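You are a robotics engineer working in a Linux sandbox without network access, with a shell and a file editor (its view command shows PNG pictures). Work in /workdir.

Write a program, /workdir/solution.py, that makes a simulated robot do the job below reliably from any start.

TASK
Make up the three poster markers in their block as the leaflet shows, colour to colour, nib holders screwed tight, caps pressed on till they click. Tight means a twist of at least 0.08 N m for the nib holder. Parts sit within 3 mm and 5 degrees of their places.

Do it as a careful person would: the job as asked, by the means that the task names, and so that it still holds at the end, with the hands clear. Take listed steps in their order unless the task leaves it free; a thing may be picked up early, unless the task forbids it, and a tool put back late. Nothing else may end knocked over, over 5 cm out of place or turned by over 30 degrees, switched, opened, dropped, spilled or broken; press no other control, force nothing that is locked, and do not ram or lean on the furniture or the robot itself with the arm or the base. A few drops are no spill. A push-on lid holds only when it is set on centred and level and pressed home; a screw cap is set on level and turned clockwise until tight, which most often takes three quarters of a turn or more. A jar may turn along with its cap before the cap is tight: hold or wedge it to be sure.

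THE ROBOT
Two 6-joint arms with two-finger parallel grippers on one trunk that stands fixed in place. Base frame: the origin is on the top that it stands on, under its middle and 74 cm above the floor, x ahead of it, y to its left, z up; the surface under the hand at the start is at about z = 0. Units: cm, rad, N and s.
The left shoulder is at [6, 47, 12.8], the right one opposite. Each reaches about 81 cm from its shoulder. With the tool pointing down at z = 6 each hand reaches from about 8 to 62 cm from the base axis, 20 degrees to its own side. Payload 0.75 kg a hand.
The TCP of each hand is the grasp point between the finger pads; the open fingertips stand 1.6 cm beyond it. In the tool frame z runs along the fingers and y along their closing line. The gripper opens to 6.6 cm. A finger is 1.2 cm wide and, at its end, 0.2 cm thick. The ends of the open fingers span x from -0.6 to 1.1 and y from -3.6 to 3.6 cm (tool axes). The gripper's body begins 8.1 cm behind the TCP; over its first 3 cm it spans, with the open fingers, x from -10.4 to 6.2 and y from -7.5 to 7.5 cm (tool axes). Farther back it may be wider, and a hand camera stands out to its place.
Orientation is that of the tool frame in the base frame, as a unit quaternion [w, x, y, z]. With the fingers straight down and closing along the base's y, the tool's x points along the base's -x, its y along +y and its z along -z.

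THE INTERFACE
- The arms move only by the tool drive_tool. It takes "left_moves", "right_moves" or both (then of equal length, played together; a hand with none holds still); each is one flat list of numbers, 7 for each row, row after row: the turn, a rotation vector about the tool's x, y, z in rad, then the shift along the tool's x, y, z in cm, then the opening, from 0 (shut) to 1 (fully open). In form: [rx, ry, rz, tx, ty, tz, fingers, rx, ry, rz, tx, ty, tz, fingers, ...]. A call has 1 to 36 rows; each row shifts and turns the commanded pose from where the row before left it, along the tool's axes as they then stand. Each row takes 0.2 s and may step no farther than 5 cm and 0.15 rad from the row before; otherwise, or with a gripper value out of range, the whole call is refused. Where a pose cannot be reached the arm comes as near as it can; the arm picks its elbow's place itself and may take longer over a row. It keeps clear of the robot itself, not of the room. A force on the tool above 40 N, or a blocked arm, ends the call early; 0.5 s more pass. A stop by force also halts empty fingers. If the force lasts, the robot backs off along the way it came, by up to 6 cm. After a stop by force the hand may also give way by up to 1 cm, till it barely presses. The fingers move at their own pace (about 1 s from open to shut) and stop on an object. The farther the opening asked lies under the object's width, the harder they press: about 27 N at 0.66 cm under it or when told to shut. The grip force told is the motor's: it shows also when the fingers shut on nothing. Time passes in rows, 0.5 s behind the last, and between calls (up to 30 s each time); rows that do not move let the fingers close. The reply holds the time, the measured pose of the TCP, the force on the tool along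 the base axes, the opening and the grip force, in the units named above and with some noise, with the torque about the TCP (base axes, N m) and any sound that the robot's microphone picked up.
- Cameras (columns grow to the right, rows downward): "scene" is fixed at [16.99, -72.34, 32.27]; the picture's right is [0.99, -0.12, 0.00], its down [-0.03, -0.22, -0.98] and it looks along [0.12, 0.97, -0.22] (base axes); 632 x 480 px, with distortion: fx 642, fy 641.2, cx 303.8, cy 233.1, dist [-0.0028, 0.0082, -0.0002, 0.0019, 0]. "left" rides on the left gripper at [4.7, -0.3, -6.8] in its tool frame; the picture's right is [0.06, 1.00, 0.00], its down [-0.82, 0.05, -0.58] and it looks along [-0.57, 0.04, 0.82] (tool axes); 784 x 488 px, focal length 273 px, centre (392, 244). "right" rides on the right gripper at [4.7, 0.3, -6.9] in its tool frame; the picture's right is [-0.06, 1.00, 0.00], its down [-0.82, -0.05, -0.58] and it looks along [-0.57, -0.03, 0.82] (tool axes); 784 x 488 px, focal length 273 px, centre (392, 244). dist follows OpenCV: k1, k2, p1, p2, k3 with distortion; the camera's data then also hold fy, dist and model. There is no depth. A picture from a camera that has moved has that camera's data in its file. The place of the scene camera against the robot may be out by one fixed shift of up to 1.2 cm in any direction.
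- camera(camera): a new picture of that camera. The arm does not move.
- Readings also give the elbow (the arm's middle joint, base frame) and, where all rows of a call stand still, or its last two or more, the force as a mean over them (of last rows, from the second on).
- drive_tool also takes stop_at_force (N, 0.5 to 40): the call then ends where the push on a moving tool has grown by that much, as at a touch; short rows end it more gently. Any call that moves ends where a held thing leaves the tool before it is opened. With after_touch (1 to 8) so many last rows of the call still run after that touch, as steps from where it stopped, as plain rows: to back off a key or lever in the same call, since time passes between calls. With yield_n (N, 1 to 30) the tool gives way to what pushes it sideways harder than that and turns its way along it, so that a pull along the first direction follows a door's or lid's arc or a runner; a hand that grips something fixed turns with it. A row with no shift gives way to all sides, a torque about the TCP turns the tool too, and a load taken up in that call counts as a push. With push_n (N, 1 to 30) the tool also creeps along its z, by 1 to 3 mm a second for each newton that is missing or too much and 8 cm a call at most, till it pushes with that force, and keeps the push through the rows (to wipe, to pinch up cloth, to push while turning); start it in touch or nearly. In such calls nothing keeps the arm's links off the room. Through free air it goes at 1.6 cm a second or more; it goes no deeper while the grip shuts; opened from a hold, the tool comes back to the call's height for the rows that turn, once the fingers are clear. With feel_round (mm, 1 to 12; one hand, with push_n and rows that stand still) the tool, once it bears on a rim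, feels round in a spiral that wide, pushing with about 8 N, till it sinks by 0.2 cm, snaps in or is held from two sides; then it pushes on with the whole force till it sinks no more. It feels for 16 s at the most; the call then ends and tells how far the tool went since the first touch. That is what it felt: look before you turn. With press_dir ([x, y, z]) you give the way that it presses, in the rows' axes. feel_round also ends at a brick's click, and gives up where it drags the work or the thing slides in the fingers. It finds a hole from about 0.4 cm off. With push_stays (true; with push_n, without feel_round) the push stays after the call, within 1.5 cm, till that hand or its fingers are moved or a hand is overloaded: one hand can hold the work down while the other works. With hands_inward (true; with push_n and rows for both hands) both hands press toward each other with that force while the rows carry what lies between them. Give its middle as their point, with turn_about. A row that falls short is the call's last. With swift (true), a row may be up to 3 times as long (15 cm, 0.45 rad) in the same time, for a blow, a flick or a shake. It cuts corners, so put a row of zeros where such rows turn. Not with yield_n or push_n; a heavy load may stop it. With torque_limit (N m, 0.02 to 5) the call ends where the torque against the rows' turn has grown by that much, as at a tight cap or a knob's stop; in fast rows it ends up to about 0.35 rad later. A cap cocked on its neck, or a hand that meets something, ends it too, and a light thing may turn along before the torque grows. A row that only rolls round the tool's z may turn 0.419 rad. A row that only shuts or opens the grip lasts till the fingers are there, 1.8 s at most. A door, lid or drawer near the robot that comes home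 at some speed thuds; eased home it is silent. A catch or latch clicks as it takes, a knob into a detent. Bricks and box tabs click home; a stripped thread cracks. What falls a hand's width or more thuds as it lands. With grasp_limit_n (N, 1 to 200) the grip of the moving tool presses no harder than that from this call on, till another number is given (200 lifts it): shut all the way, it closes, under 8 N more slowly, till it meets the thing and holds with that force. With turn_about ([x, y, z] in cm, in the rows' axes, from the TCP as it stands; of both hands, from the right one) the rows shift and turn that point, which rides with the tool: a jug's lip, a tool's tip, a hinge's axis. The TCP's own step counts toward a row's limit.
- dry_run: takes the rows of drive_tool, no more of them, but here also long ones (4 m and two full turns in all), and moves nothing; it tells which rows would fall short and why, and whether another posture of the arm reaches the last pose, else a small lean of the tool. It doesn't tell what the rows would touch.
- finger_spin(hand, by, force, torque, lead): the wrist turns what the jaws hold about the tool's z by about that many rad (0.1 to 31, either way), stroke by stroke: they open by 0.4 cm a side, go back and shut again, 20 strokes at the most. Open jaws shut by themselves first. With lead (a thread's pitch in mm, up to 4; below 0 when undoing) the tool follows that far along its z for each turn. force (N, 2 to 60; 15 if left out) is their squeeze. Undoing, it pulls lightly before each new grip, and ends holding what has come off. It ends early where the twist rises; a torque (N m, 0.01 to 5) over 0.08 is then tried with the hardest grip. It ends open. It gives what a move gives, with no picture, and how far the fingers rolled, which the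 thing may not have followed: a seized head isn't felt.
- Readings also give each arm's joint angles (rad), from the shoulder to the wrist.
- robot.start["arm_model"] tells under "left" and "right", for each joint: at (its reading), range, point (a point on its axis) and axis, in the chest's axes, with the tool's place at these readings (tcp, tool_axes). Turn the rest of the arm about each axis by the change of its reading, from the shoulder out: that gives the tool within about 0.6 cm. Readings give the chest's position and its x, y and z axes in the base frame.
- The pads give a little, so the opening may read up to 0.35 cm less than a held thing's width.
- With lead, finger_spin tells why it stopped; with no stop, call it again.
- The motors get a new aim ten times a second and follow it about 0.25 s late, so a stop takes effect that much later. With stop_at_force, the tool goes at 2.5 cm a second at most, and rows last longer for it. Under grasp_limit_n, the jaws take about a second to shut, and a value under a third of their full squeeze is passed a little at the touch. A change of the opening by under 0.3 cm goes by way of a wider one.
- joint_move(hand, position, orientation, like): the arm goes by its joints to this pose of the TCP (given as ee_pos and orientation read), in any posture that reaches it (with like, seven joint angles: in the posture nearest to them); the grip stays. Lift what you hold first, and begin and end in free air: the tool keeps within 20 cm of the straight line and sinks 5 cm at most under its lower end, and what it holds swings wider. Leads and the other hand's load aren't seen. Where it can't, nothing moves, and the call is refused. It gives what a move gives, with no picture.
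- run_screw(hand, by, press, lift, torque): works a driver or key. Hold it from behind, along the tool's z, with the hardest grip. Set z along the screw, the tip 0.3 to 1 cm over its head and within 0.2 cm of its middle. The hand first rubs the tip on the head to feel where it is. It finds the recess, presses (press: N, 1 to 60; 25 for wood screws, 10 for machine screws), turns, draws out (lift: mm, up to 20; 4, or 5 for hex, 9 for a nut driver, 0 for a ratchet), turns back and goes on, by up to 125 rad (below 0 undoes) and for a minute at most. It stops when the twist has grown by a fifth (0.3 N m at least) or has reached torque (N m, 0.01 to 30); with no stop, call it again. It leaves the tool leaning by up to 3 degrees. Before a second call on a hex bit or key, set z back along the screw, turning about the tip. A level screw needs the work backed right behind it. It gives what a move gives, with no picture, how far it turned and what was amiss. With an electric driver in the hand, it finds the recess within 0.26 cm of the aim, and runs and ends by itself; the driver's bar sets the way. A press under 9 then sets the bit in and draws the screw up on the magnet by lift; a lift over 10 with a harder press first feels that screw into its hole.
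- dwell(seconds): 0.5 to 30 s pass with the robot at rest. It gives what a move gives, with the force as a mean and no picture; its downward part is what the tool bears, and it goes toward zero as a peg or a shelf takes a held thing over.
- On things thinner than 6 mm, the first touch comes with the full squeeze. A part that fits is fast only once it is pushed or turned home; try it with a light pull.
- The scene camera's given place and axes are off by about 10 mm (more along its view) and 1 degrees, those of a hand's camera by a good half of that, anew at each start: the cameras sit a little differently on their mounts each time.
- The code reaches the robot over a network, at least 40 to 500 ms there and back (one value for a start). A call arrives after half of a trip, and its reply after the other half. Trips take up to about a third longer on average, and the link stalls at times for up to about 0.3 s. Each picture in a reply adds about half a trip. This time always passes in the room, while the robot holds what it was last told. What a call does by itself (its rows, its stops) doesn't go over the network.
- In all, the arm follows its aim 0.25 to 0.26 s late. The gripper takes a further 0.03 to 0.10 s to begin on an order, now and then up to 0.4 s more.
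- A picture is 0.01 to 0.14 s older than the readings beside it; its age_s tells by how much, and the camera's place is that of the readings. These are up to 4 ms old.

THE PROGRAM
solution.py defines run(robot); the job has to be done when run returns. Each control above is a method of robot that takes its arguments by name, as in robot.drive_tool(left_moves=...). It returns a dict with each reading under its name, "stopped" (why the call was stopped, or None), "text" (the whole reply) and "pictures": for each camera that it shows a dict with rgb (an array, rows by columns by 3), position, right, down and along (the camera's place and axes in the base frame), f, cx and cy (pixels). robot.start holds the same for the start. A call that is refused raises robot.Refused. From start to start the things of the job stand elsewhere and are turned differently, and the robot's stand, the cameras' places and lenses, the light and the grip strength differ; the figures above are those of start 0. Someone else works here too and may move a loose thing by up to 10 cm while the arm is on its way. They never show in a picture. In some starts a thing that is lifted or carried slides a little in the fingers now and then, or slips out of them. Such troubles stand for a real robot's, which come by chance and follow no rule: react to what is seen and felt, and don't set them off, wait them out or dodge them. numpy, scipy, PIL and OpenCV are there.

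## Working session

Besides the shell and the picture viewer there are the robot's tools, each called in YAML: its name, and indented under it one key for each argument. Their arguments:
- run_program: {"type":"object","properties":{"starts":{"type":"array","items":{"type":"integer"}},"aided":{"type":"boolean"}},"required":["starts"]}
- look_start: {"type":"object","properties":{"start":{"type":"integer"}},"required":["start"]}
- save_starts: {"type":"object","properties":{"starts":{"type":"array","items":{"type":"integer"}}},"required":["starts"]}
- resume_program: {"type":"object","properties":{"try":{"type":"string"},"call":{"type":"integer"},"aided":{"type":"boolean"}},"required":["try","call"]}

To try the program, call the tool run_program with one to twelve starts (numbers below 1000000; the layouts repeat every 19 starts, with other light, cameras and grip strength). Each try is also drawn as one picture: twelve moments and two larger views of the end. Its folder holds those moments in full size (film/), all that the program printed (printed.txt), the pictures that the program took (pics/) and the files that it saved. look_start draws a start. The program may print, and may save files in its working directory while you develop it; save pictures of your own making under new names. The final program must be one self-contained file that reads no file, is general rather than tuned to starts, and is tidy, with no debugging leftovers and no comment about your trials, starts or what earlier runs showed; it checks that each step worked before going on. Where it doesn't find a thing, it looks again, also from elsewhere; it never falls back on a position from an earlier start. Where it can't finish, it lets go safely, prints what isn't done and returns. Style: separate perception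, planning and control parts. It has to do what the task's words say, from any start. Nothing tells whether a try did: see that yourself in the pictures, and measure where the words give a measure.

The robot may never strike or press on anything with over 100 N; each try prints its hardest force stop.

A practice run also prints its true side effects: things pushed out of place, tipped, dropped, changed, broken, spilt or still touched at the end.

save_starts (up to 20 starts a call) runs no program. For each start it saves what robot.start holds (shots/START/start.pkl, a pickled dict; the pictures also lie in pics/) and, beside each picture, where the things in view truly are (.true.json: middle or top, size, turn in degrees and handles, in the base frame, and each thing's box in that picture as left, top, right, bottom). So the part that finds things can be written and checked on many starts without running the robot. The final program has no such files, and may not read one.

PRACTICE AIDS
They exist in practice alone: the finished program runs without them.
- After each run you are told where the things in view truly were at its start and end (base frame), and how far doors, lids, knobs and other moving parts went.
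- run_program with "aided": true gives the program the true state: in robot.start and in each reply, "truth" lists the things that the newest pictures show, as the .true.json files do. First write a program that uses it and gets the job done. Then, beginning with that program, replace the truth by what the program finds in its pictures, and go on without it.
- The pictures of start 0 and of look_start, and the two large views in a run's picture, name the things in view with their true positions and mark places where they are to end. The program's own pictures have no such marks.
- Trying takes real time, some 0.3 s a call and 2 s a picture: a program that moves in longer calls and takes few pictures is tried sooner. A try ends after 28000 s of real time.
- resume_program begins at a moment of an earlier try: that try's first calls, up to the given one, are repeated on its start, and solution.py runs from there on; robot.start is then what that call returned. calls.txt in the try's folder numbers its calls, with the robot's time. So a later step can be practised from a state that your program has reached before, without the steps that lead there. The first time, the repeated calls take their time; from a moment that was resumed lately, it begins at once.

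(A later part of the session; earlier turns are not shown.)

```bash
cd /workdir && ls && wc -l src/*.py
```

```text
build.sh
cfg.txt
dev.py
exp
last.sh
lg.sh
mont.py
pics
py
runs
shots
solution.py
src
src_ctx4
start0
tools.py
view
   235 src/a_geometry.py
   260 src/b_vision.py
   181 src/c_shapes.py
    96 src/d_finding.py
   333 src/e_scene.py
   345 src/f_planning.py
   165 src/g_arm.py
   370 src/h_hands.py
   200 src/i_job.py
  2185 total
```

```bash
cd /workdir && cat src/a_geometry.py src/b_vision.py
```

```text
import cv2
import numpy as np
from scipy.spatial.transform import Rotation

# ======================================================================
# Geometry: poses are 4 x 4 matrices, lengths are cm, angles are rad
# ======================================================================

X, Y, Z = np.eye(3)
DEG = np.pi / 180


def unit(v):
    v = np.asarray(v, float)
    return v / np.maximum(np.linalg.norm(v, axis=-1, keepdims=True), 1e-12)


def norm(v):
    return float(np.linalg.norm(v))


def rot(vector):
    return cv2.Rodrigues(np.asarray(vector, float))[0]


def rotvec(matrix):
    return Rotation.from_matrix(matrix[:3, :3]).as_rotvec()


def pose(position=(0, 0, 0), rotation=None):
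    t = np.eye(4)
    t[:3, 3] = position
    if rotation is not None:
        t[:3, :3] = rotation[:3, :3]
    return t


def inv(t):
    return pose(-t[:3, :3].T @ t[:3, 3], t[:3, :3].T)


def apply(t, points):
    return np.asarray(points, float) @ t[:3, :3].T + t[:3, 3]


def twist(x):
    """The pose for six numbers: a shift, then a rotation vector."""
    return pose(x[:3], rot(x[3:6]))


def untwist(t):
    return np.r_[t[:3, 3], rotvec(t)]


def shifted(t, shift):
    return pose(t[:3, 3] + shift, t)


def turned(t, vector, about):
    """The pose t, turned by a rotation vector about a point."""
    r = rot(vector)
    return pose(about + r @ (t[:3, 3] - about), r @ t[:3, :3])


def between(a, b, share):
    return pose(a[:3, 3] + share * (b[:3, 3] - a[:3, 3]),
                a[:3, :3] @ rot(share * rotvec(a[:3, :3].T @ b[:3, :3])))


def align(a, b):
    """The shortest rotation vector that takes direction a to direction b."""
    axis = np.cross(unit(a), unit(b))
    if norm(axis) < 1e-9 and np.dot(a, b) < 0:
        return np.pi * unit(np.cross(a, X if abs(unit(a)[0]) < 0.9 else Y))
    return unit(axis) * np.arctan2(norm(axis), np.dot(unit(a), unit(b)))


def angle(a, b):
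    return norm(align(a, b))


def wrap(a, period=2 * np.pi):
    return (a + period / 2) % period - period / 2


def heading(v):
    return float(np.arctan2(v[1], v[0]))


def swing(a, b, axis):
    """The signed angle about an axis from direction a to direction b."""
    return float(np.arctan2(np.linalg.det([axis, a, b]), a @ b - (a @ axis) * (b @ axis)))


def gauss_newton(residuals, x, rounds=4, step=1e-4):
    """Least squares; returns the solution and its information matrix."""
    x = np.array(x, float)
    for _ in range(rounds):
        r = residuals(x)
        jac = np.stack([(residuals(x + step * e) - r) / step for e in np.eye(len(x))], 1)
        info = jac.T @ jac
        dx = np.linalg.solve(info + 1e-9 * np.eye(len(x)), -jac.T @ r)
        x += dx
        if np.abs(dx).max() < 1e-5:
            break
    return x, info


class Chain:
    """Kinematics of one arm, from the robot's own description of it."""

    def __init__(self, model, chest):
        self.used = [i for i, axis in enumerate(model["axis"]) if norm(axis) > 0.5]
        self.zero = np.array(model["at"])[self.used]
        self.low, self.high = np.array(model["range"])[self.used].T
        self.points = np.array(model["point"])[self.used] + chest
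        self.axes = unit(np.array(model["axis"])[self.used])
        u, _, v = np.linalg.svd(np.array(model["tool_axes"]).T)
        self.tool = pose(np.array(model["tcp"]) + chest, u @ v)
        self.shoulder = self.points[1]

    def frames(self, q):
        """The tool's pose, and a point and the direction of each joint's axis."""
        t, points, axes = np.eye(4), [], []
        for point, axis, turn in zip(self.points, self.axes, q - self.zero):
            points.append(t[:3, :3] @ point + t[:3, 3])
            axes.append(t[:3, :3] @ axis)
            r = rot(axis * turn)
            t = t @ pose(point - r @ point, r)
        return t @ self.tool, np.array(points), np.array(axes)

    def forward(self, q):
        return self.frames(q)[0]

    def jacobian(self, q):
        t, points, axes = self.frames(q)
        return t, np.vstack([np.cross(axes, t[:3, 3] - points).T, axes.T])

    def inverse(self, goal, q):
        """The joint angles near q that give the goal, or None."""
        q = np.array(q, float)
        scale = np.array([1, 1, 1, 20, 20, 20.0])
        for _ in range(40):
            t, jac = self.jacobian(q)
            error = scale * np.r_[goal[:3, 3] - t[:3, 3], rotvec(goal[:3, :3] @ t[:3, :3].T)]
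            if norm(error) < 1e-3:
                return q
            jac = scale[:, None] * jac
            dq = np.linalg.solve(jac.T @ jac + 0.02 * np.eye(6), jac.T @ error)
            q += dq * min(1.0, 0.35 / np.abs(dq).max())
        return None

    def postures(self, goal):
        """The elbow-up joint angles that give the goal, in closed form: none, one or two sets."""
        (base, shoulder, elbow, _, wrist, _), axes = self.points, self.axes
        motion = goal @ inv(self.tool)
        centre = apply(motion, wrist)
        upper, lower = elbow - shoulder, wrist - elbow
        cosine = (norm(centre - shoulder) ** 2 - upper @ upper - lower @ lower) / (2 * norm(upper) * norm(lower))
        if abs(cosine) > 1:
            return []
        waist = swing(wrist - base, centre - base, axes[0])
        bend = np.arccos(cosine) - swing(upper, lower, axes[2])
        facing, bent = rot(axes[0] * waist), rot(axes[2] * bend)
        lift = swing(upper + bent @ lower, facing.T @ (centre - shoulder), axes[1])
        rest = (facing @ rot(axes[1] * lift) @ bent).T @ motion[:3, :3]
        straight = rot(-axes[4] * self.zero[4]) @ axes[5]
        size, found = np.arccos(np.clip(straight @ rest @ axes[5], -1, 1)), []
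        for pitch in (size - self.zero[4], -size - self.zero[4]):
            pitched = rot(axes[4] * pitch)
            twirl = swing(pitched @ axes[5], rest @ axes[5], axes[3])
            roll = swing(axes[4], (rot(axes[3] * twirl) @ pitched).T @ rest @ axes[4], axes[5])
            q = wrap(self.zero + [waist, lift, bend, twirl, pitch, roll])
            if self.margin(q) > 0:
                found.append(q)
        return found

    def margin(self, q):
        return float(min((q - self.low).min(), (self.high - q).min()))


def balls(points, radius):
    points = np.atleast_2d(points)
    return np.c_[points, np.full(len(points), radius)]


def solid(frame, half, rounding=0.0):
    """A box about the frame's origin, its edges along z rounded outward."""
    return inv(frame), np.asarray(half, float), rounding


def rod(a, b, radius):
    return solid(pose((a + b) / 2, rot(align(Z, b - a))), (0, 0, norm(b - a) / 2), radius)


class Room:
    """The table and all that stands on it."""

    def __init__(self, solids):
        self.solids = solids
        frames = np.array([s[0] for s in solids])
        self.turns, self.shifts = frames[:, :3, :3].transpose(0, 2, 1), frames[:, None, :3, 3]
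        self.halves = np.array([s[1] for s in solids])[:, None]
        self.roundings = np.array([s[2] for s in solids])[:, None]

    def plus(self, solids):
        return Room(self.solids + solids)

    def distances(self, points, which=slice(None)):
        d = np.abs(points @ self.turns[which] + self.shifts[which]) - self.halves[which]
        out = np.maximum(d, 0)
        flat = np.hypot(out[..., 0], out[..., 1]) + np.minimum(np.maximum(d[..., 0], d[..., 1]), 0) - self.roundings[which]
        return np.hypot(np.maximum(flat, 0), out[..., 2]) + np.minimum(np.maximum(flat, d[..., 2]), 0)

    def hides(self, points, eye, margin=0.1):
        """Which points lie in or behind a solid, seen from the eye."""
        start = points @ self.turns + self.shifts
        way = eye[None] @ self.turns + self.shifts - start + 1e-9
        half = self.halves + self.roundings[..., None] * [1, 1, 0] + margin
        a, b = (-half - start) / way, (half - start) / way
        enter, leave = np.minimum(a, b).max(-1), np.maximum(a, b).min(-1)
        return ((enter < leave) & (leave > 0) & (enter < 1)).any(0)

    def clearance(self, frame, local, table=True):
        """How far balls, given in a frame, stay from everything; more than 4 cm counts as 4."""
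        points, radii = apply(frame, local[:, :3]), local[:, 3]
        middle = points.mean(0, keepdims=True)
        near = self.distances(middle)[:, 0] < (np.linalg.norm(points - middle, axis=1) + radii).max() + 4
        least = min((self.distances(points, near) - radii).min(), 4.0) if near.any() else 4.0
        return float(min(least, (points[:, 2] - radii).min()) if table else least)

    def arm_clearance(self, chain, q, hand, table=True):
        tool, joints, _ = chain.frames(q)
        forearm = balls(joints[2] + np.outer(np.linspace(0.3, 1, 6), joints[4] - joints[2]), 4.0)
        return min(self.clearance(tool, hand, table), self.clearance(np.eye(4), forearm))


# ======================================================================
# Perception: pictures, colours and the fitting of outlines to edges
# ======================================================================

COLOURS = ("red", "green", "blue")
GAMMA = 2.2
FRINGE = 0.25


def ramp(x, low, high):
    return np.clip((x - low) / (high - low), 0, 1)


class View:
    """One picture with its camera's pose (columns: right, down, along).

    The mask fingers marks the pixels behind the fingers, hidden also those behind what they hold.
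    """

    def __init__(self, picture, camera, balance=(1.0, 1.0, 1.0), table_tint=(0.0, 0.0)):
        self.image = picture["rgb"].astype(np.float32) * np.float32(balance)
        self.table_tint = table_tint
        self.height, self.width = self.image.shape[:2]
        self.focal = np.array([picture["f"], picture.get("fy", picture["f"])], float)
        self.centre = np.array([picture["cx"], picture["cy"]], float) - 0.5
        self.camera = camera
        self.fingers = self.hidden = np.zeros((self.height, self.width), bool)
        self.maps = {}

    def pixels(self, local):
        return self.focal * local[..., :2] / np.maximum(local[..., 2:], 0.3) + self.centre

    def project(self, points):
        return self.pixels(apply(inv(self.camera), points))

    def rays(self, uv):
        xy = (np.asarray(uv, float) - self.centre) / self.focal
        return unit(np.concatenate([xy, np.ones_like(xy[..., :1])], -1)) @ self.camera[:3, :3].T

    def on_level(self, uv, z):
        rays, eye = self.rays(uv), self.camera[:3, 3]
        return eye + rays * (z - eye[2]) / np.minimum(rays[..., 2:], -1e-3)

    def inside(self, uv, border=2):
        return ((uv[..., 0] > border) & (uv[..., 0] < self.width - 1 - border)
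                & (uv[..., 1] > border) & (uv[..., 1] < self.height - 1 - border))

    def lookup(self, layer, uv):
        uv = np.rint(uv).astype(int)
        return layer[np.clip(uv[..., 1], 0, self.height - 1), np.clip(uv[..., 0], 0, self.width - 1)]

    def cover(self, hulls, frame, margin=3):
        """The pixels behind convex pieces that are given in some frame."""
        mask = np.zeros((self.height, self.width), np.uint8)
        local = inv(self.camera) @ frame
        for hull in hulls:
            seen = apply(local, hull)
            if seen[:, 2].max() > 0.5:
                corners = cv2.convexHull(np.int32(np.clip(self.pixels(seen), -9000, 9000)))
                cv2.fillConvexPoly(mask, corners, 1)
                cv2.polylines(mask, [corners], True, 1, 2 * margin + 1)
        return mask > 0

    def blobs(self, mask, smallest):
        """The pixels of each connected region, as arrays of (column, row)."""
        count, labels, stats, _ = cv2.connectedComponentsWithStats(mask.astype(np.uint8))
        found = []
        for k in range(1, count):
            x, y, w, h, area = stats[k]
            if area >= smallest:
                found.append(np.argwhere(labels[y:y + h, x:x + w] == k)[:, ::-1] + [x, y])
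        return found

    def levels(self):
        if "levels" not in self.maps:
            self.maps["levels"] = np.log(cv2.GaussianBlur(self.image, (0, 0), 0.7) + 8)
        return self.maps["levels"]

    def shows(self, points):
        """The pixels of points, and which of the points are in the picture and not hidden."""
        local = apply(inv(self.camera), points)
        uv = self.pixels(local)
        return uv, self.inside(uv) & (local[..., 2] > 2) & ~self.lookup(self.hidden, uv)

    def layer(self, name):
        """How much each pixel looks like the named material, from 0 to 1."""
        if name not in self.maps:
            r, g, b = cv2.split(self.levels())
            if name == "red":
                value = ramp(r - g - 0.5 * np.abs(g - b), 0.2, 0.5)
            elif name == "green":
                value = ramp(0.8 * (g - r) + 0.6 * (g - b), 0.1, 0.38) * ramp(g - b, 0.05, 0.25)
            elif name == "blue":
                value = ramp(b - g, 0.03, 0.22)
            elif name == "tint":
                value = np.max([self.layer(colour) for colour in COLOURS], 0)
            elif name == "white":
                spread = np.maximum(np.maximum(r, g), b) - np.minimum(np.minimum(r, g), b)
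                value = ramp(spread, 0.34, 0.16) * ramp(g, 3.85, 4.2)
            elif name == "table":
                value = ramp(np.hypot((r - g - self.table_tint[0]) / 0.1, (g - b - self.table_tint[1]) / 0.13), 1.6, 0.8)
                value *= ramp(g, 3.3, 3.7)
            else:
                value = g / 0.5 if name == "light" else -g / 0.5
            self.maps[name] = value.astype(np.float32)
        return self.maps[name]

    def edges(self, uv, normals, material, reach):
        """Seeks along each outward normal for where the material ends.

        Returns the distances in pixels and a weight for each, 0 where there is no edge.
        """
        steps = np.arange(-reach - 3.5, reach + 3.6, 0.5)
        line = uv[:, None] + steps[None, :, None] * normals[:, None]
        along = normals[:, None, ::-1] * [1.0, -1.0]

        def sample(layer):
            grids = [(line + k * along).astype(np.float32) for k in (-1.2, 0, 1.2)]
            return sum(cv2.remap(layer, g, None, cv2.INTER_LINEAR, borderMode=cv2.BORDER_REPLICATE)
                       for g in grids) / 3

        colour = sample(self.image)
        change = np.linalg.norm(colour[:, 2:-6] - colour[:, 6:-2], axis=2)
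        if material == "any":
            drop = np.ones_like(change)
        else:
            share = sample(self.layer(material))
            drop = (share[:, :-8] + share[:, 1:-7] - share[:, 7:-1] - share[:, 8:]) / 2
        middle = steps[4:-4]
        score = np.minimum(drop, 1) * np.sqrt(change) * np.exp(-0.5 * (middle / (reach + 0.5)) ** 2)
        score[:, :3] = score[:, -3:] = -1
        rows, best = np.arange(len(uv)), score.argmax(1)
        window = colour[rows[:, None], np.clip(best[:, None] + np.arange(-2, 11), 0, len(steps) - 1)]
        contrast = window[:, 1:4].mean(1) - window[:, -4:-1].mean(1)
        light = (window / 100) ** GAMMA
        level = np.einsum("nkc,nc->nk", light, unit(light[:, 1:4].mean(1) - light[:, -4:-1].mean(1)))
        slope = level[:, :-2] - level[:, 2:]
        slope = np.maximum(slope - 0.4 * slope.max(1, keepdims=True), 0) + 1e-9
        offset = middle[best] + slope @ np.arange(-2.5, 2.6, 0.5) / slope.sum(1) + FRINGE * (material in COLOURS)
        found = uv + offset[:, None] * normals
        weight = ramp(drop[rows, best], 0.2, 0.5) * ramp(np.linalg.norm(contrast, axis=1), 8, 30)
        return offset, weight * self.inside(found, 3) * self.inside(uv, 3)


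class Outline:
    """Points on the edges of a model, with the material on their inner side."""

    def __init__(self):
        self.parts = []

    def add(self, points, tangents, outward, material, weight=1.0):
        points = np.atleast_2d(points)
        if len(points):
            self.parts.append((points, np.broadcast_to(tangents, points.shape),
                               np.broadcast_to(outward, points.shape), material, weight))
        return self

    def line(self, a, b, outward, material, count=8, weight=1.0, trim=0.1):
        a, b = np.asarray(a, float), np.asarray(b, float)
        share = np.linspace(trim, 1 - trim, count)[:, None]
        return self.add(a + share * (b - a), unit(b - a), outward, material, weight)

    def without(self, hidden):
        """The outline less the points for which hidden(points) holds."""
        outline = Outline()
        if self.parts:
            ends = np.cumsum([len(part[0]) for part in self.parts])
            shown = np.split(~hidden(np.vstack([part[0] for part in self.parts])), ends[:-1])
            for (points, tangents, outward, material, weight), keep in zip(self.parts, shown):
                outline.add(points[keep], tangents[keep], outward[keep], material, weight)
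        return outline

    def include(self, other, lift=0.0):
        self.parts += [(points + lift * Z, *rest) for points, *rest in other.parts]
        return self

    def rectangle(self, centre, size, material, count=6, weight=1.0, trim=0.15):
        for u, v, a, b in ((X, Y, size[0], size[1]), (Y, X, size[1], size[0])):
            for side in (-1, 1):
                mid = centre + side * u * a / 2
                self.line(mid - v * b / 2, mid + v * b / 2, side * u, material,
                          max(3, round(count * b / max(size))), weight, trim)
        return self


class Matches:
    """The edges found in one view for the outline of one model."""

    def __init__(self, view, outline, local, reach, hidden=None):
        points, normals, targets, weights = [], [], [], []
        by_material = {}
        for part in outline.parts:
            by_material.setdefault(part[3], []).append(part)
        for material, parts in by_material.items():
            p, tangent, outward = (np.vstack([part[k] for part in parts]) for k in range(3))
            w = np.concatenate([np.full(len(part[0]), part[4]) for part in parts])
            seen = apply(local, p)
            uv = view.pixels(seen)
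            n = unit(view.pixels(apply(local, p + 0.01 * tangent)) - uv)[:, ::-1] * [1, -1]
            n *= np.sign(np.sum(n * (view.pixels(apply(local, p + 0.01 * outward)) - uv), 1))[:, None]
            keep = view.inside(uv, 4) & (seen[:, 2] > 1.5)
            if hidden is not None:
                keep &= ~view.lookup(hidden, uv)
            if not keep.any():
                continue
            offset, weight = view.edges(uv[keep], n[keep], material, reach)
            points.append(p[keep])
            normals.append(n[keep])
            targets.append(uv[keep] + offset[:, None] * n[keep])
            weights.append(weight * w[keep])
        self.view = view
        self.points = np.vstack(points + [np.zeros((0, 3))])
        self.normals = np.vstack(normals + [np.zeros((0, 2))])
        self.targets = np.vstack(targets + [np.zeros((0, 2))])
        self.weights = np.concatenate(weights + [np.zeros(0)])

    def errors(self, local):
        return np.sum((self.view.pixels(apply(local, self.points)) - self.targets) * self.normals, 1)

    def trust(self, local, scale):
        return self.weights / (1 + (self.errors(local) / scale) ** 2) ** 2

    def support(self, local):
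        """The share of the outline that lies on edges, and how many points that is."""
        good = float(np.sum(np.minimum(self.weights * 2, 1) * (np.abs(self.errors(local)) < 1.2)))
        return good / max(len(self.points), 1), good


class Fit:
    """Moves a model till its outline lies on the edges in one or more views.

    sights holds (view, hidden pixels or None); place(x) gives the model's pose in the views'
    frame; shape(eye, k) gives its outline for view k; spread is how far x may stray from zero.
    """

    def __init__(self, sights, place, shape, spread, reaches=(8, 5, 3, 2), x=None):
        spread = np.asarray(spread, float)
        eyes = [inv(view.camera) for view, _ in sights]
        x = np.zeros(len(spread)) if x is None else np.array(x, float)

        def match(reach):
            locals_ = [eye @ place(x) for eye in eyes]
            return [Matches(view, shape(inv(local)[:3, 3], k), local, reach, hidden)
                    for k, ((view, hidden), local) in enumerate(zip(sights, locals_))]

        def residuals(y):
            at = place(y)
            return np.concatenate([w * m.errors(eye @ at) for w, m, eye in zip(weights, matches, eyes)] + [y / spread])

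        for reach in reaches:
            matches = match(reach)
            for scale in (reach, reach / 2.5):
                weights = [np.sqrt(m.trust(eye @ place(x), scale)) / max(reach / 3, 0.6) for m, eye in zip(matches, eyes)]
                x, self.info = gauss_newton(residuals, x, 2)
        self.x, self.pose, self.matches = x, place(x), matches
        self.sigma = np.sqrt(np.diag(np.linalg.inv(self.info)))
        self.count = sum(m.support(eye @ self.pose)[1] for m, eye in zip(matches, eyes))
        self.share = self.count / max(sum(len(m.points) for m in matches), 1)
```

```bash
cd /workdir && cat src/c_shapes.py src/d_finding.py
```

```text
# ======================================================================
# Perception: the shapes of the parts and of the fingers
# ======================================================================

BLOCK_SIZE = np.array([20.0, 8.0, 3.4])
SOCKET_PITCH, SOCKET_WIDTH, SOCKET_FLOOR = 6.2, 2.34, 0.8
HOLDER_SIZE = np.array([14.0, 6.0, 4.0])
HOLDER_PITCH, HOLDER_FLOOR = 4.5, 0.6
TAG_Y, TAG_SIZE = -2.71, (2.81, 1.41)
LEAFLET_LEAN, LEAFLET_LENGTH = 29 * DEG, 31.0
FULL_OPENING = 6.6


def box_corners(low, high):
    return np.array([[x, y, z] for x in (low[0], high[0]) for y in (low[1], high[1])
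                     for z in (low[2], high[2])], float)


def tag_centre(slot):
    return np.array([slot * SOCKET_PITCH, TAG_Y, BLOCK_SIZE[2] + 0.04])


def block_outline(empty=(-1, 0, 1)):
    outline = Outline().rectangle(BLOCK_SIZE[2] * Z, BLOCK_SIZE[:2], "white", 20, 0.6, 0.04)
    for slot in (-1, 0, 1):
        outline.rectangle(tag_centre(slot), TAG_SIZE, "tint", 7)
        if slot in empty:
            outline.rectangle(np.array([slot * SOCKET_PITCH, 0, BLOCK_SIZE[2]]), (SOCKET_WIDTH,) * 2, "dark")
    return outline


def finger_outline(width):
    """The three straight edges that each finger shows to its camera, in the tool frame."""
    outline = Outline()
    for side in (-1, 1):
        def at(x, y, z):
            return np.array([x, side * (width / 2 + y), z])
        outline.line(at(-0.096, -0.014, 1.6), at(-1.935, 0.509, -3.507), -side * Y, "dark", 24, trim=0.04)
        outline.line(at(-0.096, -0.014, 1.6), at(0.906, -0.014, 1.604), -side * Y, "dark", 6, trim=0.2)
        outline.line(at(0.906, 0.165, 1.604), at(1.573, 1.63, -1.694), X, "dark", 20, trim=0.05)
    return outline


def finger_hulls(width):
    """Convex pieces that together cover the fingers, in the tool frame."""
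    tip = [[-0.1, 0, 1.6], [0.9, 0, 1.6], [0.9, 0.2, 1.6], [-0.1, 0.2, 1.6], [1.6, 0.3, -1.7], [1.6, 1.65, -1.7],
           [-1.95, 0.5, -3.5], [-1.95, 2.2, -3.5]]
    bow = [[1.6, 0.3, -1.7], [1.6, 1.65, -1.7], [-1.95, 0.5, -3.5], [-2.3, 0.6, -5.2], [-2.3, 2.6, -5.2],
           [2.0, 0.5, -3.2], [2.0, 2.3, -3.2], [2.7, 0.6, -4.3], [2.7, 2.4, -4.3], [2.7, 0.7, -5.4], [2.7, 2.6, -5.4]]
    return [(np.array(piece) + width / 2 * Y) * [1, side, 1] for piece in (tip, bow) for side in (-1, 1)]


class Turned:
    """A solid of revolution: (radius, height, material of the face that follows) from the bottom up.

    Its patches are bits of its surface: place, normal, area and whether it is white there.
    """

    def __init__(self, profile):
        self.profile = profile
        self.r, self.z = np.array([p[:2] for p in profile], float).T
        self.height, self.radius = self.z.max(), self.r.max()
        wide = self.z[self.r == self.radius].max()
        self.pieces = [(0, wide, 0, self.radius), (wide, self.height, 0, self.r[self.r < self.radius].max())]
        patches = []
        for (r0, z0, material), (r1, z1, _) in zip(profile, profile[1:]):
            length = np.hypot(r1 - r0, z1 - z0)
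            count = int(np.ceil(length / 0.8))
            for share in (np.arange(count) + 0.5) / count if material else ():
                r, z = r0 + share * (r1 - r0), z0 + share * (z1 - z0)
                for turn in np.arange(12) * np.pi / 6:
                    out = np.array([np.cos(turn), np.sin(turn), 0])
                    normal = ((z1 - z0) * out - (r1 - r0) * Z) / length
                    patches.append([*(r * out + z * Z), *normal, r * length / count * np.pi / 6, material == "white"])
        self.patches = np.array(patches)

    def hulls(self):
        ring = np.linspace(0, 2 * np.pi, 16, endpoint=False)
        rings = [np.c_[r * np.cos(ring), r * np.sin(ring), np.full(16, z)] for r, z in zip(self.r, self.z)]
        return [np.vstack(pair) for pair in zip(rings, rings[1:])]

    def in_sight(self, points, eye):
        probes = points[:, None] + unit(eye - points)[:, None] * np.geomspace(0.12, 9, 22)[None, :, None]
        limit = np.interp(probes[..., 2], self.z + 1e-6 * np.arange(len(self.z)), self.r, left=-1, right=-1)
        return ~(np.hypot(probes[..., 0], probes[..., 1]) < limit - 0.02).any(1)

    def outline(self, eye, colour, white="white"):
        """The edges that an eye at this place in the solid's frame can see."""
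        outline = Outline()
        ring = np.linspace(0, 2 * np.pi, 28, endpoint=False) + heading(eye)
        radial = np.c_[np.cos(ring), np.sin(ring), 0 * ring]
        slopes = unit(np.c_[np.diff(self.r), np.diff(self.z)])
        materials = [{"colour": colour, "white": white}.get(p[2]) for p in self.profile[:-1]]

        def facing(face, points):
            normals = slopes[face, 1] * radial - slopes[face, 0] * Z
            return np.sum(normals * unit(eye - points), 1)

        def add(points, tangents, outward, material, keep):
            keep = keep & self.in_sight(points, eye)
            if material:
                outline.add(points[keep], tangents[keep], outward[keep], material)

        for k in range(1, len(self.r) - 1):
            points, tangents = self.r[k] * radial + self.z[k] * Z, np.cross(Z, radial)
            below, above = facing(k - 1, points), facing(k, points)
            up, down = (s * (slopes[j, 0] * radial + slopes[j, 1] * Z) for s, j in ((1, k - 1), (-1, k)))
            if slopes[k - 1, 0] * slopes[k, 1] - slopes[k - 1, 1] * slopes[k, 0] > 0:
                add(points, tangents, up, materials[k - 1], (below > 0.1) & (above < 0))
                add(points, tangents, down, materials[k], (above > 0.1) & (below < 0))
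            if materials[k - 1] != materials[k] and colour in materials[k - 1:k + 1]:
                add(points, tangents, up if materials[k - 1] == colour else down, colour, (below > 0.1) & (above > 0.1))
        for k, (dr, dz) in enumerate(slopes):
            length = np.hypot(self.r[k + 1] - self.r[k], self.z[k + 1] - self.z[k])
            cosine = (dz * self.r[k] + dr * (eye[2] - self.z[k])) / max(dz * np.hypot(*eye[:2]), 1e-9)
            if length < 0.25 or abs(cosine) > 0.98:
                continue
            count = int(np.clip(length / 0.25, 2, 24))
            share = (np.arange(count)[:, None] + 0.5) / count
            for turn in heading(eye) + np.arccos(cosine) * np.array([-1, 1]):
                out = np.array([np.cos(turn), np.sin(turn), 0])
                along = np.tile(dr * out + dz * Z, (count, 1))
                add(self.r[k] * out + self.z[k] * Z + share * length * along, along,
                    np.tile(dz * out - dr * Z, (count, 1)), materials[k], np.ones(count, bool))
        return outline


class Barrel:
    """A square tube with rounded edges and a threaded neck on top."""

    def __init__(self, half, rounding, shoulder, neck):
        self.half, self.rounding, self.shoulder, self.neck = half, rounding, shoulder, neck
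        self.height, self.radius = neck.height, half
        self.pieces = [(0, shoulder, half, 0), (shoulder, neck.height, 0, neck.radius)]
        sides = [[*(half * out + across * np.cross(Z, out) + z * Z), *out, 0.75, 0] for out in (X, Y, -X, -Y)
                 for across in (-0.7, 0, 0.7) for z in np.arange(0.5, shoulder, 1.0)]
        foot = [[x, y, 0, 0, 0, -1, 1.0, 0] for x in (-0.5, 0.5) for y in (-0.5, 0.5)]
        self.patches = np.vstack([sides, foot, neck.patches])

    def in_sight(self, points, eye):
        body = solid(pose(self.shoulder / 2 * Z), (self.half, self.half, self.shoulder / 2))
        return ~Room([body]).hides(points, eye, -0.05)

    def hulls(self):
        return [box_corners((-self.half, -self.half, 0), (self.half, self.half, self.shoulder))] + self.neck.hulls()

    def outline(self, eye, colour):
        outline, middle = Outline(), self.shoulder / 2 * Z
        core = np.array([self.half, self.half, self.shoulder / 2]) - self.rounding
        for k in range(3):
            along, u, v = np.roll(np.eye(3), -k, 0)
            for a, b in ((-1, -1), (-1, 1), (1, -1), (1, 1)):
                point = middle + (a * u + b * v) * core
                normal = unit(np.cross(along, eye - point))
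                normal *= np.sign(normal @ (a * u + b * v))
                if a * (normal @ u) >= 0 and b * (normal @ v) >= 0:
                    point = point + self.rounding * normal
                    outline.line(point - along * core, point + along * core, normal, colour,
                                 26 if k == 2 else 7, trim=0.02 if k == 2 else 0.05)
        if eye[2] > self.shoulder + 1:
            ring = heading(eye) + np.linspace(-1.25, 1.25, 21)
            radial = np.c_[np.cos(ring), np.sin(ring), 0 * ring]
            outline.add(self.neck.radius * radial + self.shoulder * Z, np.cross(Z, radial), Z, colour)
        return outline.include(self.neck.outline(eye, colour).without(lambda points: ~self.in_sight(points, eye)))


BARREL = Barrel(1.1, 0.15, 9.25, Turned([(0.9, 9.25, "white"), (0.9, 10.2, "white"), (0.78, 10.2, None), (0, 10.2, None)]))
CARTRIDGE = Turned([(0, 0, "colour"), (0.625, 0, "colour"), (0.625, 9.85, "colour"), (0.625, 10.2, "white"),
                    (0.625, 11.2, "white"), (0.52, 11.5, "white"), (0, 11.5, None)])
NIB_HOLDER = Turned([(0, 0, "colour"), (1.2, 0, "colour"), (1.2, 3.1, "colour"), (0.8, 3.1, "white"), (0.8, 3.7, "white"),
                     (0.55, 4.2, "white"), (0.38, 4.2, "colour"), (0.38, 4.9, "colour"), (0.2, 5.3, "colour"), (0, 5.3, None)])
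CAP = Turned([(0, 0, "colour"), (1.125, 0, "colour"), (1.125, 3.1, "colour"), (1.05, 3.2, "colour"), (0, 3.2, None)])
NECK_TOP = SOCKET_FLOOR + BARREL.height
SHAPES = {"barrel": BARREL, "cartridge": CARTRIDGE, "nib holder": NIB_HOLDER, "cap": CAP}


def part_solids(shape, frame):
    return [solid(frame @ pose((low + high) / 2 * Z), (half, half, (high - low) / 2), rounding)
            for low, high, half, rounding in shape.pieces]


# ======================================================================
# Perception: finding the fingers, the block and the parts in pictures
# ======================================================================

def level_pose(x, y, yaw=0.0, z=0.0):
    return pose((x, y, z), rot(yaw * Z))


def levelled(frame):
    return level_pose(*frame[:2, 3], heading(frame[:3, 0]))


def lying_pose(shape, middle, yaw):
    axis = np.array([np.cos(yaw), np.sin(yaw), 0])
    return pose(np.r_[middle[:2], shape.radius] - shape.height / 2 * axis, np.c_[-Z, np.cross(axis, -Z), axis])


def settled(seen, resting):
    """The pose seen, with the height and the slope of a pose that rests on its support."""
    yaw = heading(seen[:3, 2]) - heading(resting[:3, 2]) if abs(resting[2, 2]) < 0.5 else swing(resting[:3, 0], seen[:3, 0], Z)
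    return pose(np.r_[seen[:2, 3], resting[2, 3]], rot(yaw * Z) @ resting[:3, :3])


def fit_mount(pictures, given, near=None):
    """The camera's true pose on the tool, from (picture, finger opening) pairs."""
    sights = [(View(picture, np.eye(4)), None) for picture, _ in pictures]
    outlines = [finger_outline(width) for _, width in pictures]

    def attempt(x, reaches):
        return Fit(sights, lambda y: inv(given @ twist(y)), lambda eye, k: outlines[k],
                   [0.5, 0.5, 1.2, 0.012, 0.012, 0.012], reaches, x)

    best = None if near is None else attempt(untwist(inv(given) @ near), (4, 2))
    for shift in [(0, 0, 0)] + [(a, b, c) for c in (0, -1.2, 1.2) for a in (0, -0.6, 0.6) for b in (0.6, -0.6, 0)]:
        if best is not None and best.share > 0.88:
            break
        fit = attempt(np.r_[shift, 0, 0, 0], (24, 16, 10, 6, 3, 2))
        best = fit if best is None or fit.share > best.share else best
    return inv(best.pose), best.share


def fit_block(view, guess, hidden, empty, level=False):
    """The block's pose, free or kept about level on the table; None if too little of it shows."""
    outline = block_outline(empty)
    spread = [1.5, 1.5, 0.12, 0.008, 0.008, 0.1] if level else [3, 3, 3, 0.15, 0.15, 0.15]
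    fit = Fit([(view, hidden)], lambda x: guess @ twist(x), lambda eye, k: outline, spread, (20, 14) * level + (9, 6, 4, 2, 2))
    upright = angle(fit.pose[:3, 2], Z) < 12 * DEG and abs(fit.pose[2, 3]) < 4.5
    return fit if upright and fit.count > 40 and fit.share > 0.65 else None


def find_tags(view, hidden):
    """Coloured patches of about a tag's size that lie on white."""
    tags = []
    for colour in COLOURS:
        for blob in view.blobs((view.layer(colour) > 0.5) & ~hidden, 14):
            centre = blob.mean(0)
            size = cv2.minAreaRect(np.float32(view.on_level(blob, BLOCK_SIZE[2])[:, :2]))[1]
            rim = cv2.convexHull(np.int32(blob))[:, 0] - centre
            rim = centre + rim + 3.5 * unit(rim)
            if 1.5 < max(size) < 4.4 and 0.6 < min(size) < 2.4 and view.lookup(view.layer("white"), rim).mean() > 0.45:
                tags.append((colour, centre))
    return tags


def find_block(view, hidden, empty=(-1, 0, 1), cover=None):
    """Searches the whole picture for the block; cover(pose) gives the pixels that its markers hide."""
    tags, eye, best = find_tags(view, hidden), view.camera[:3, 3], None
    for i, (colour_a, a) in enumerate(tags):
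        for colour_b, b in tags[:i]:
            pa, pb = view.on_level(a, BLOCK_SIZE[2]), view.on_level(b, BLOCK_SIZE[2])
            for slot_a, slot_b in ((-1, 0), (0, 1), (0, -1), (1, 0), (-1, 1), (1, -1)):
                scale = SOCKET_PITCH * abs(slot_b - slot_a) / max(norm(pb - pa), 1e-6)
                if colour_a == colour_b or not 0.78 < scale < 1.28:
                    continue
                rotation = rot(Z * heading((pb - pa) * (slot_b - slot_a)))
                guess = pose(eye + scale * (pa - eye) - rotation @ tag_centre(slot_a), rotation)
                fit = fit_block(view, guess, hidden | cover(guess) if cover else hidden, empty)
                if fit and (best is None or fit.count > best.count):
                    best = fit
                if best and best.share > 0.85 and best.count > 120:
                    return best
    return best


def read_tags(view, block, hidden):
    """The colour of each tag that shows, by slot."""
    seen = {}
    for slot in (-1, 0, 1):
        uv = view.project(apply(block, tag_centre(slot) + np.outer(np.linspace(-0.9, 0.9, 7), X)))
        uv = uv[view.inside(uv) & ~view.lookup(hidden, uv)]
        for colour in COLOURS:
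            if len(uv) >= 4 and view.lookup(view.layer(colour), uv).mean() > 0.7:
                seen[slot] = colour
    return seen
```

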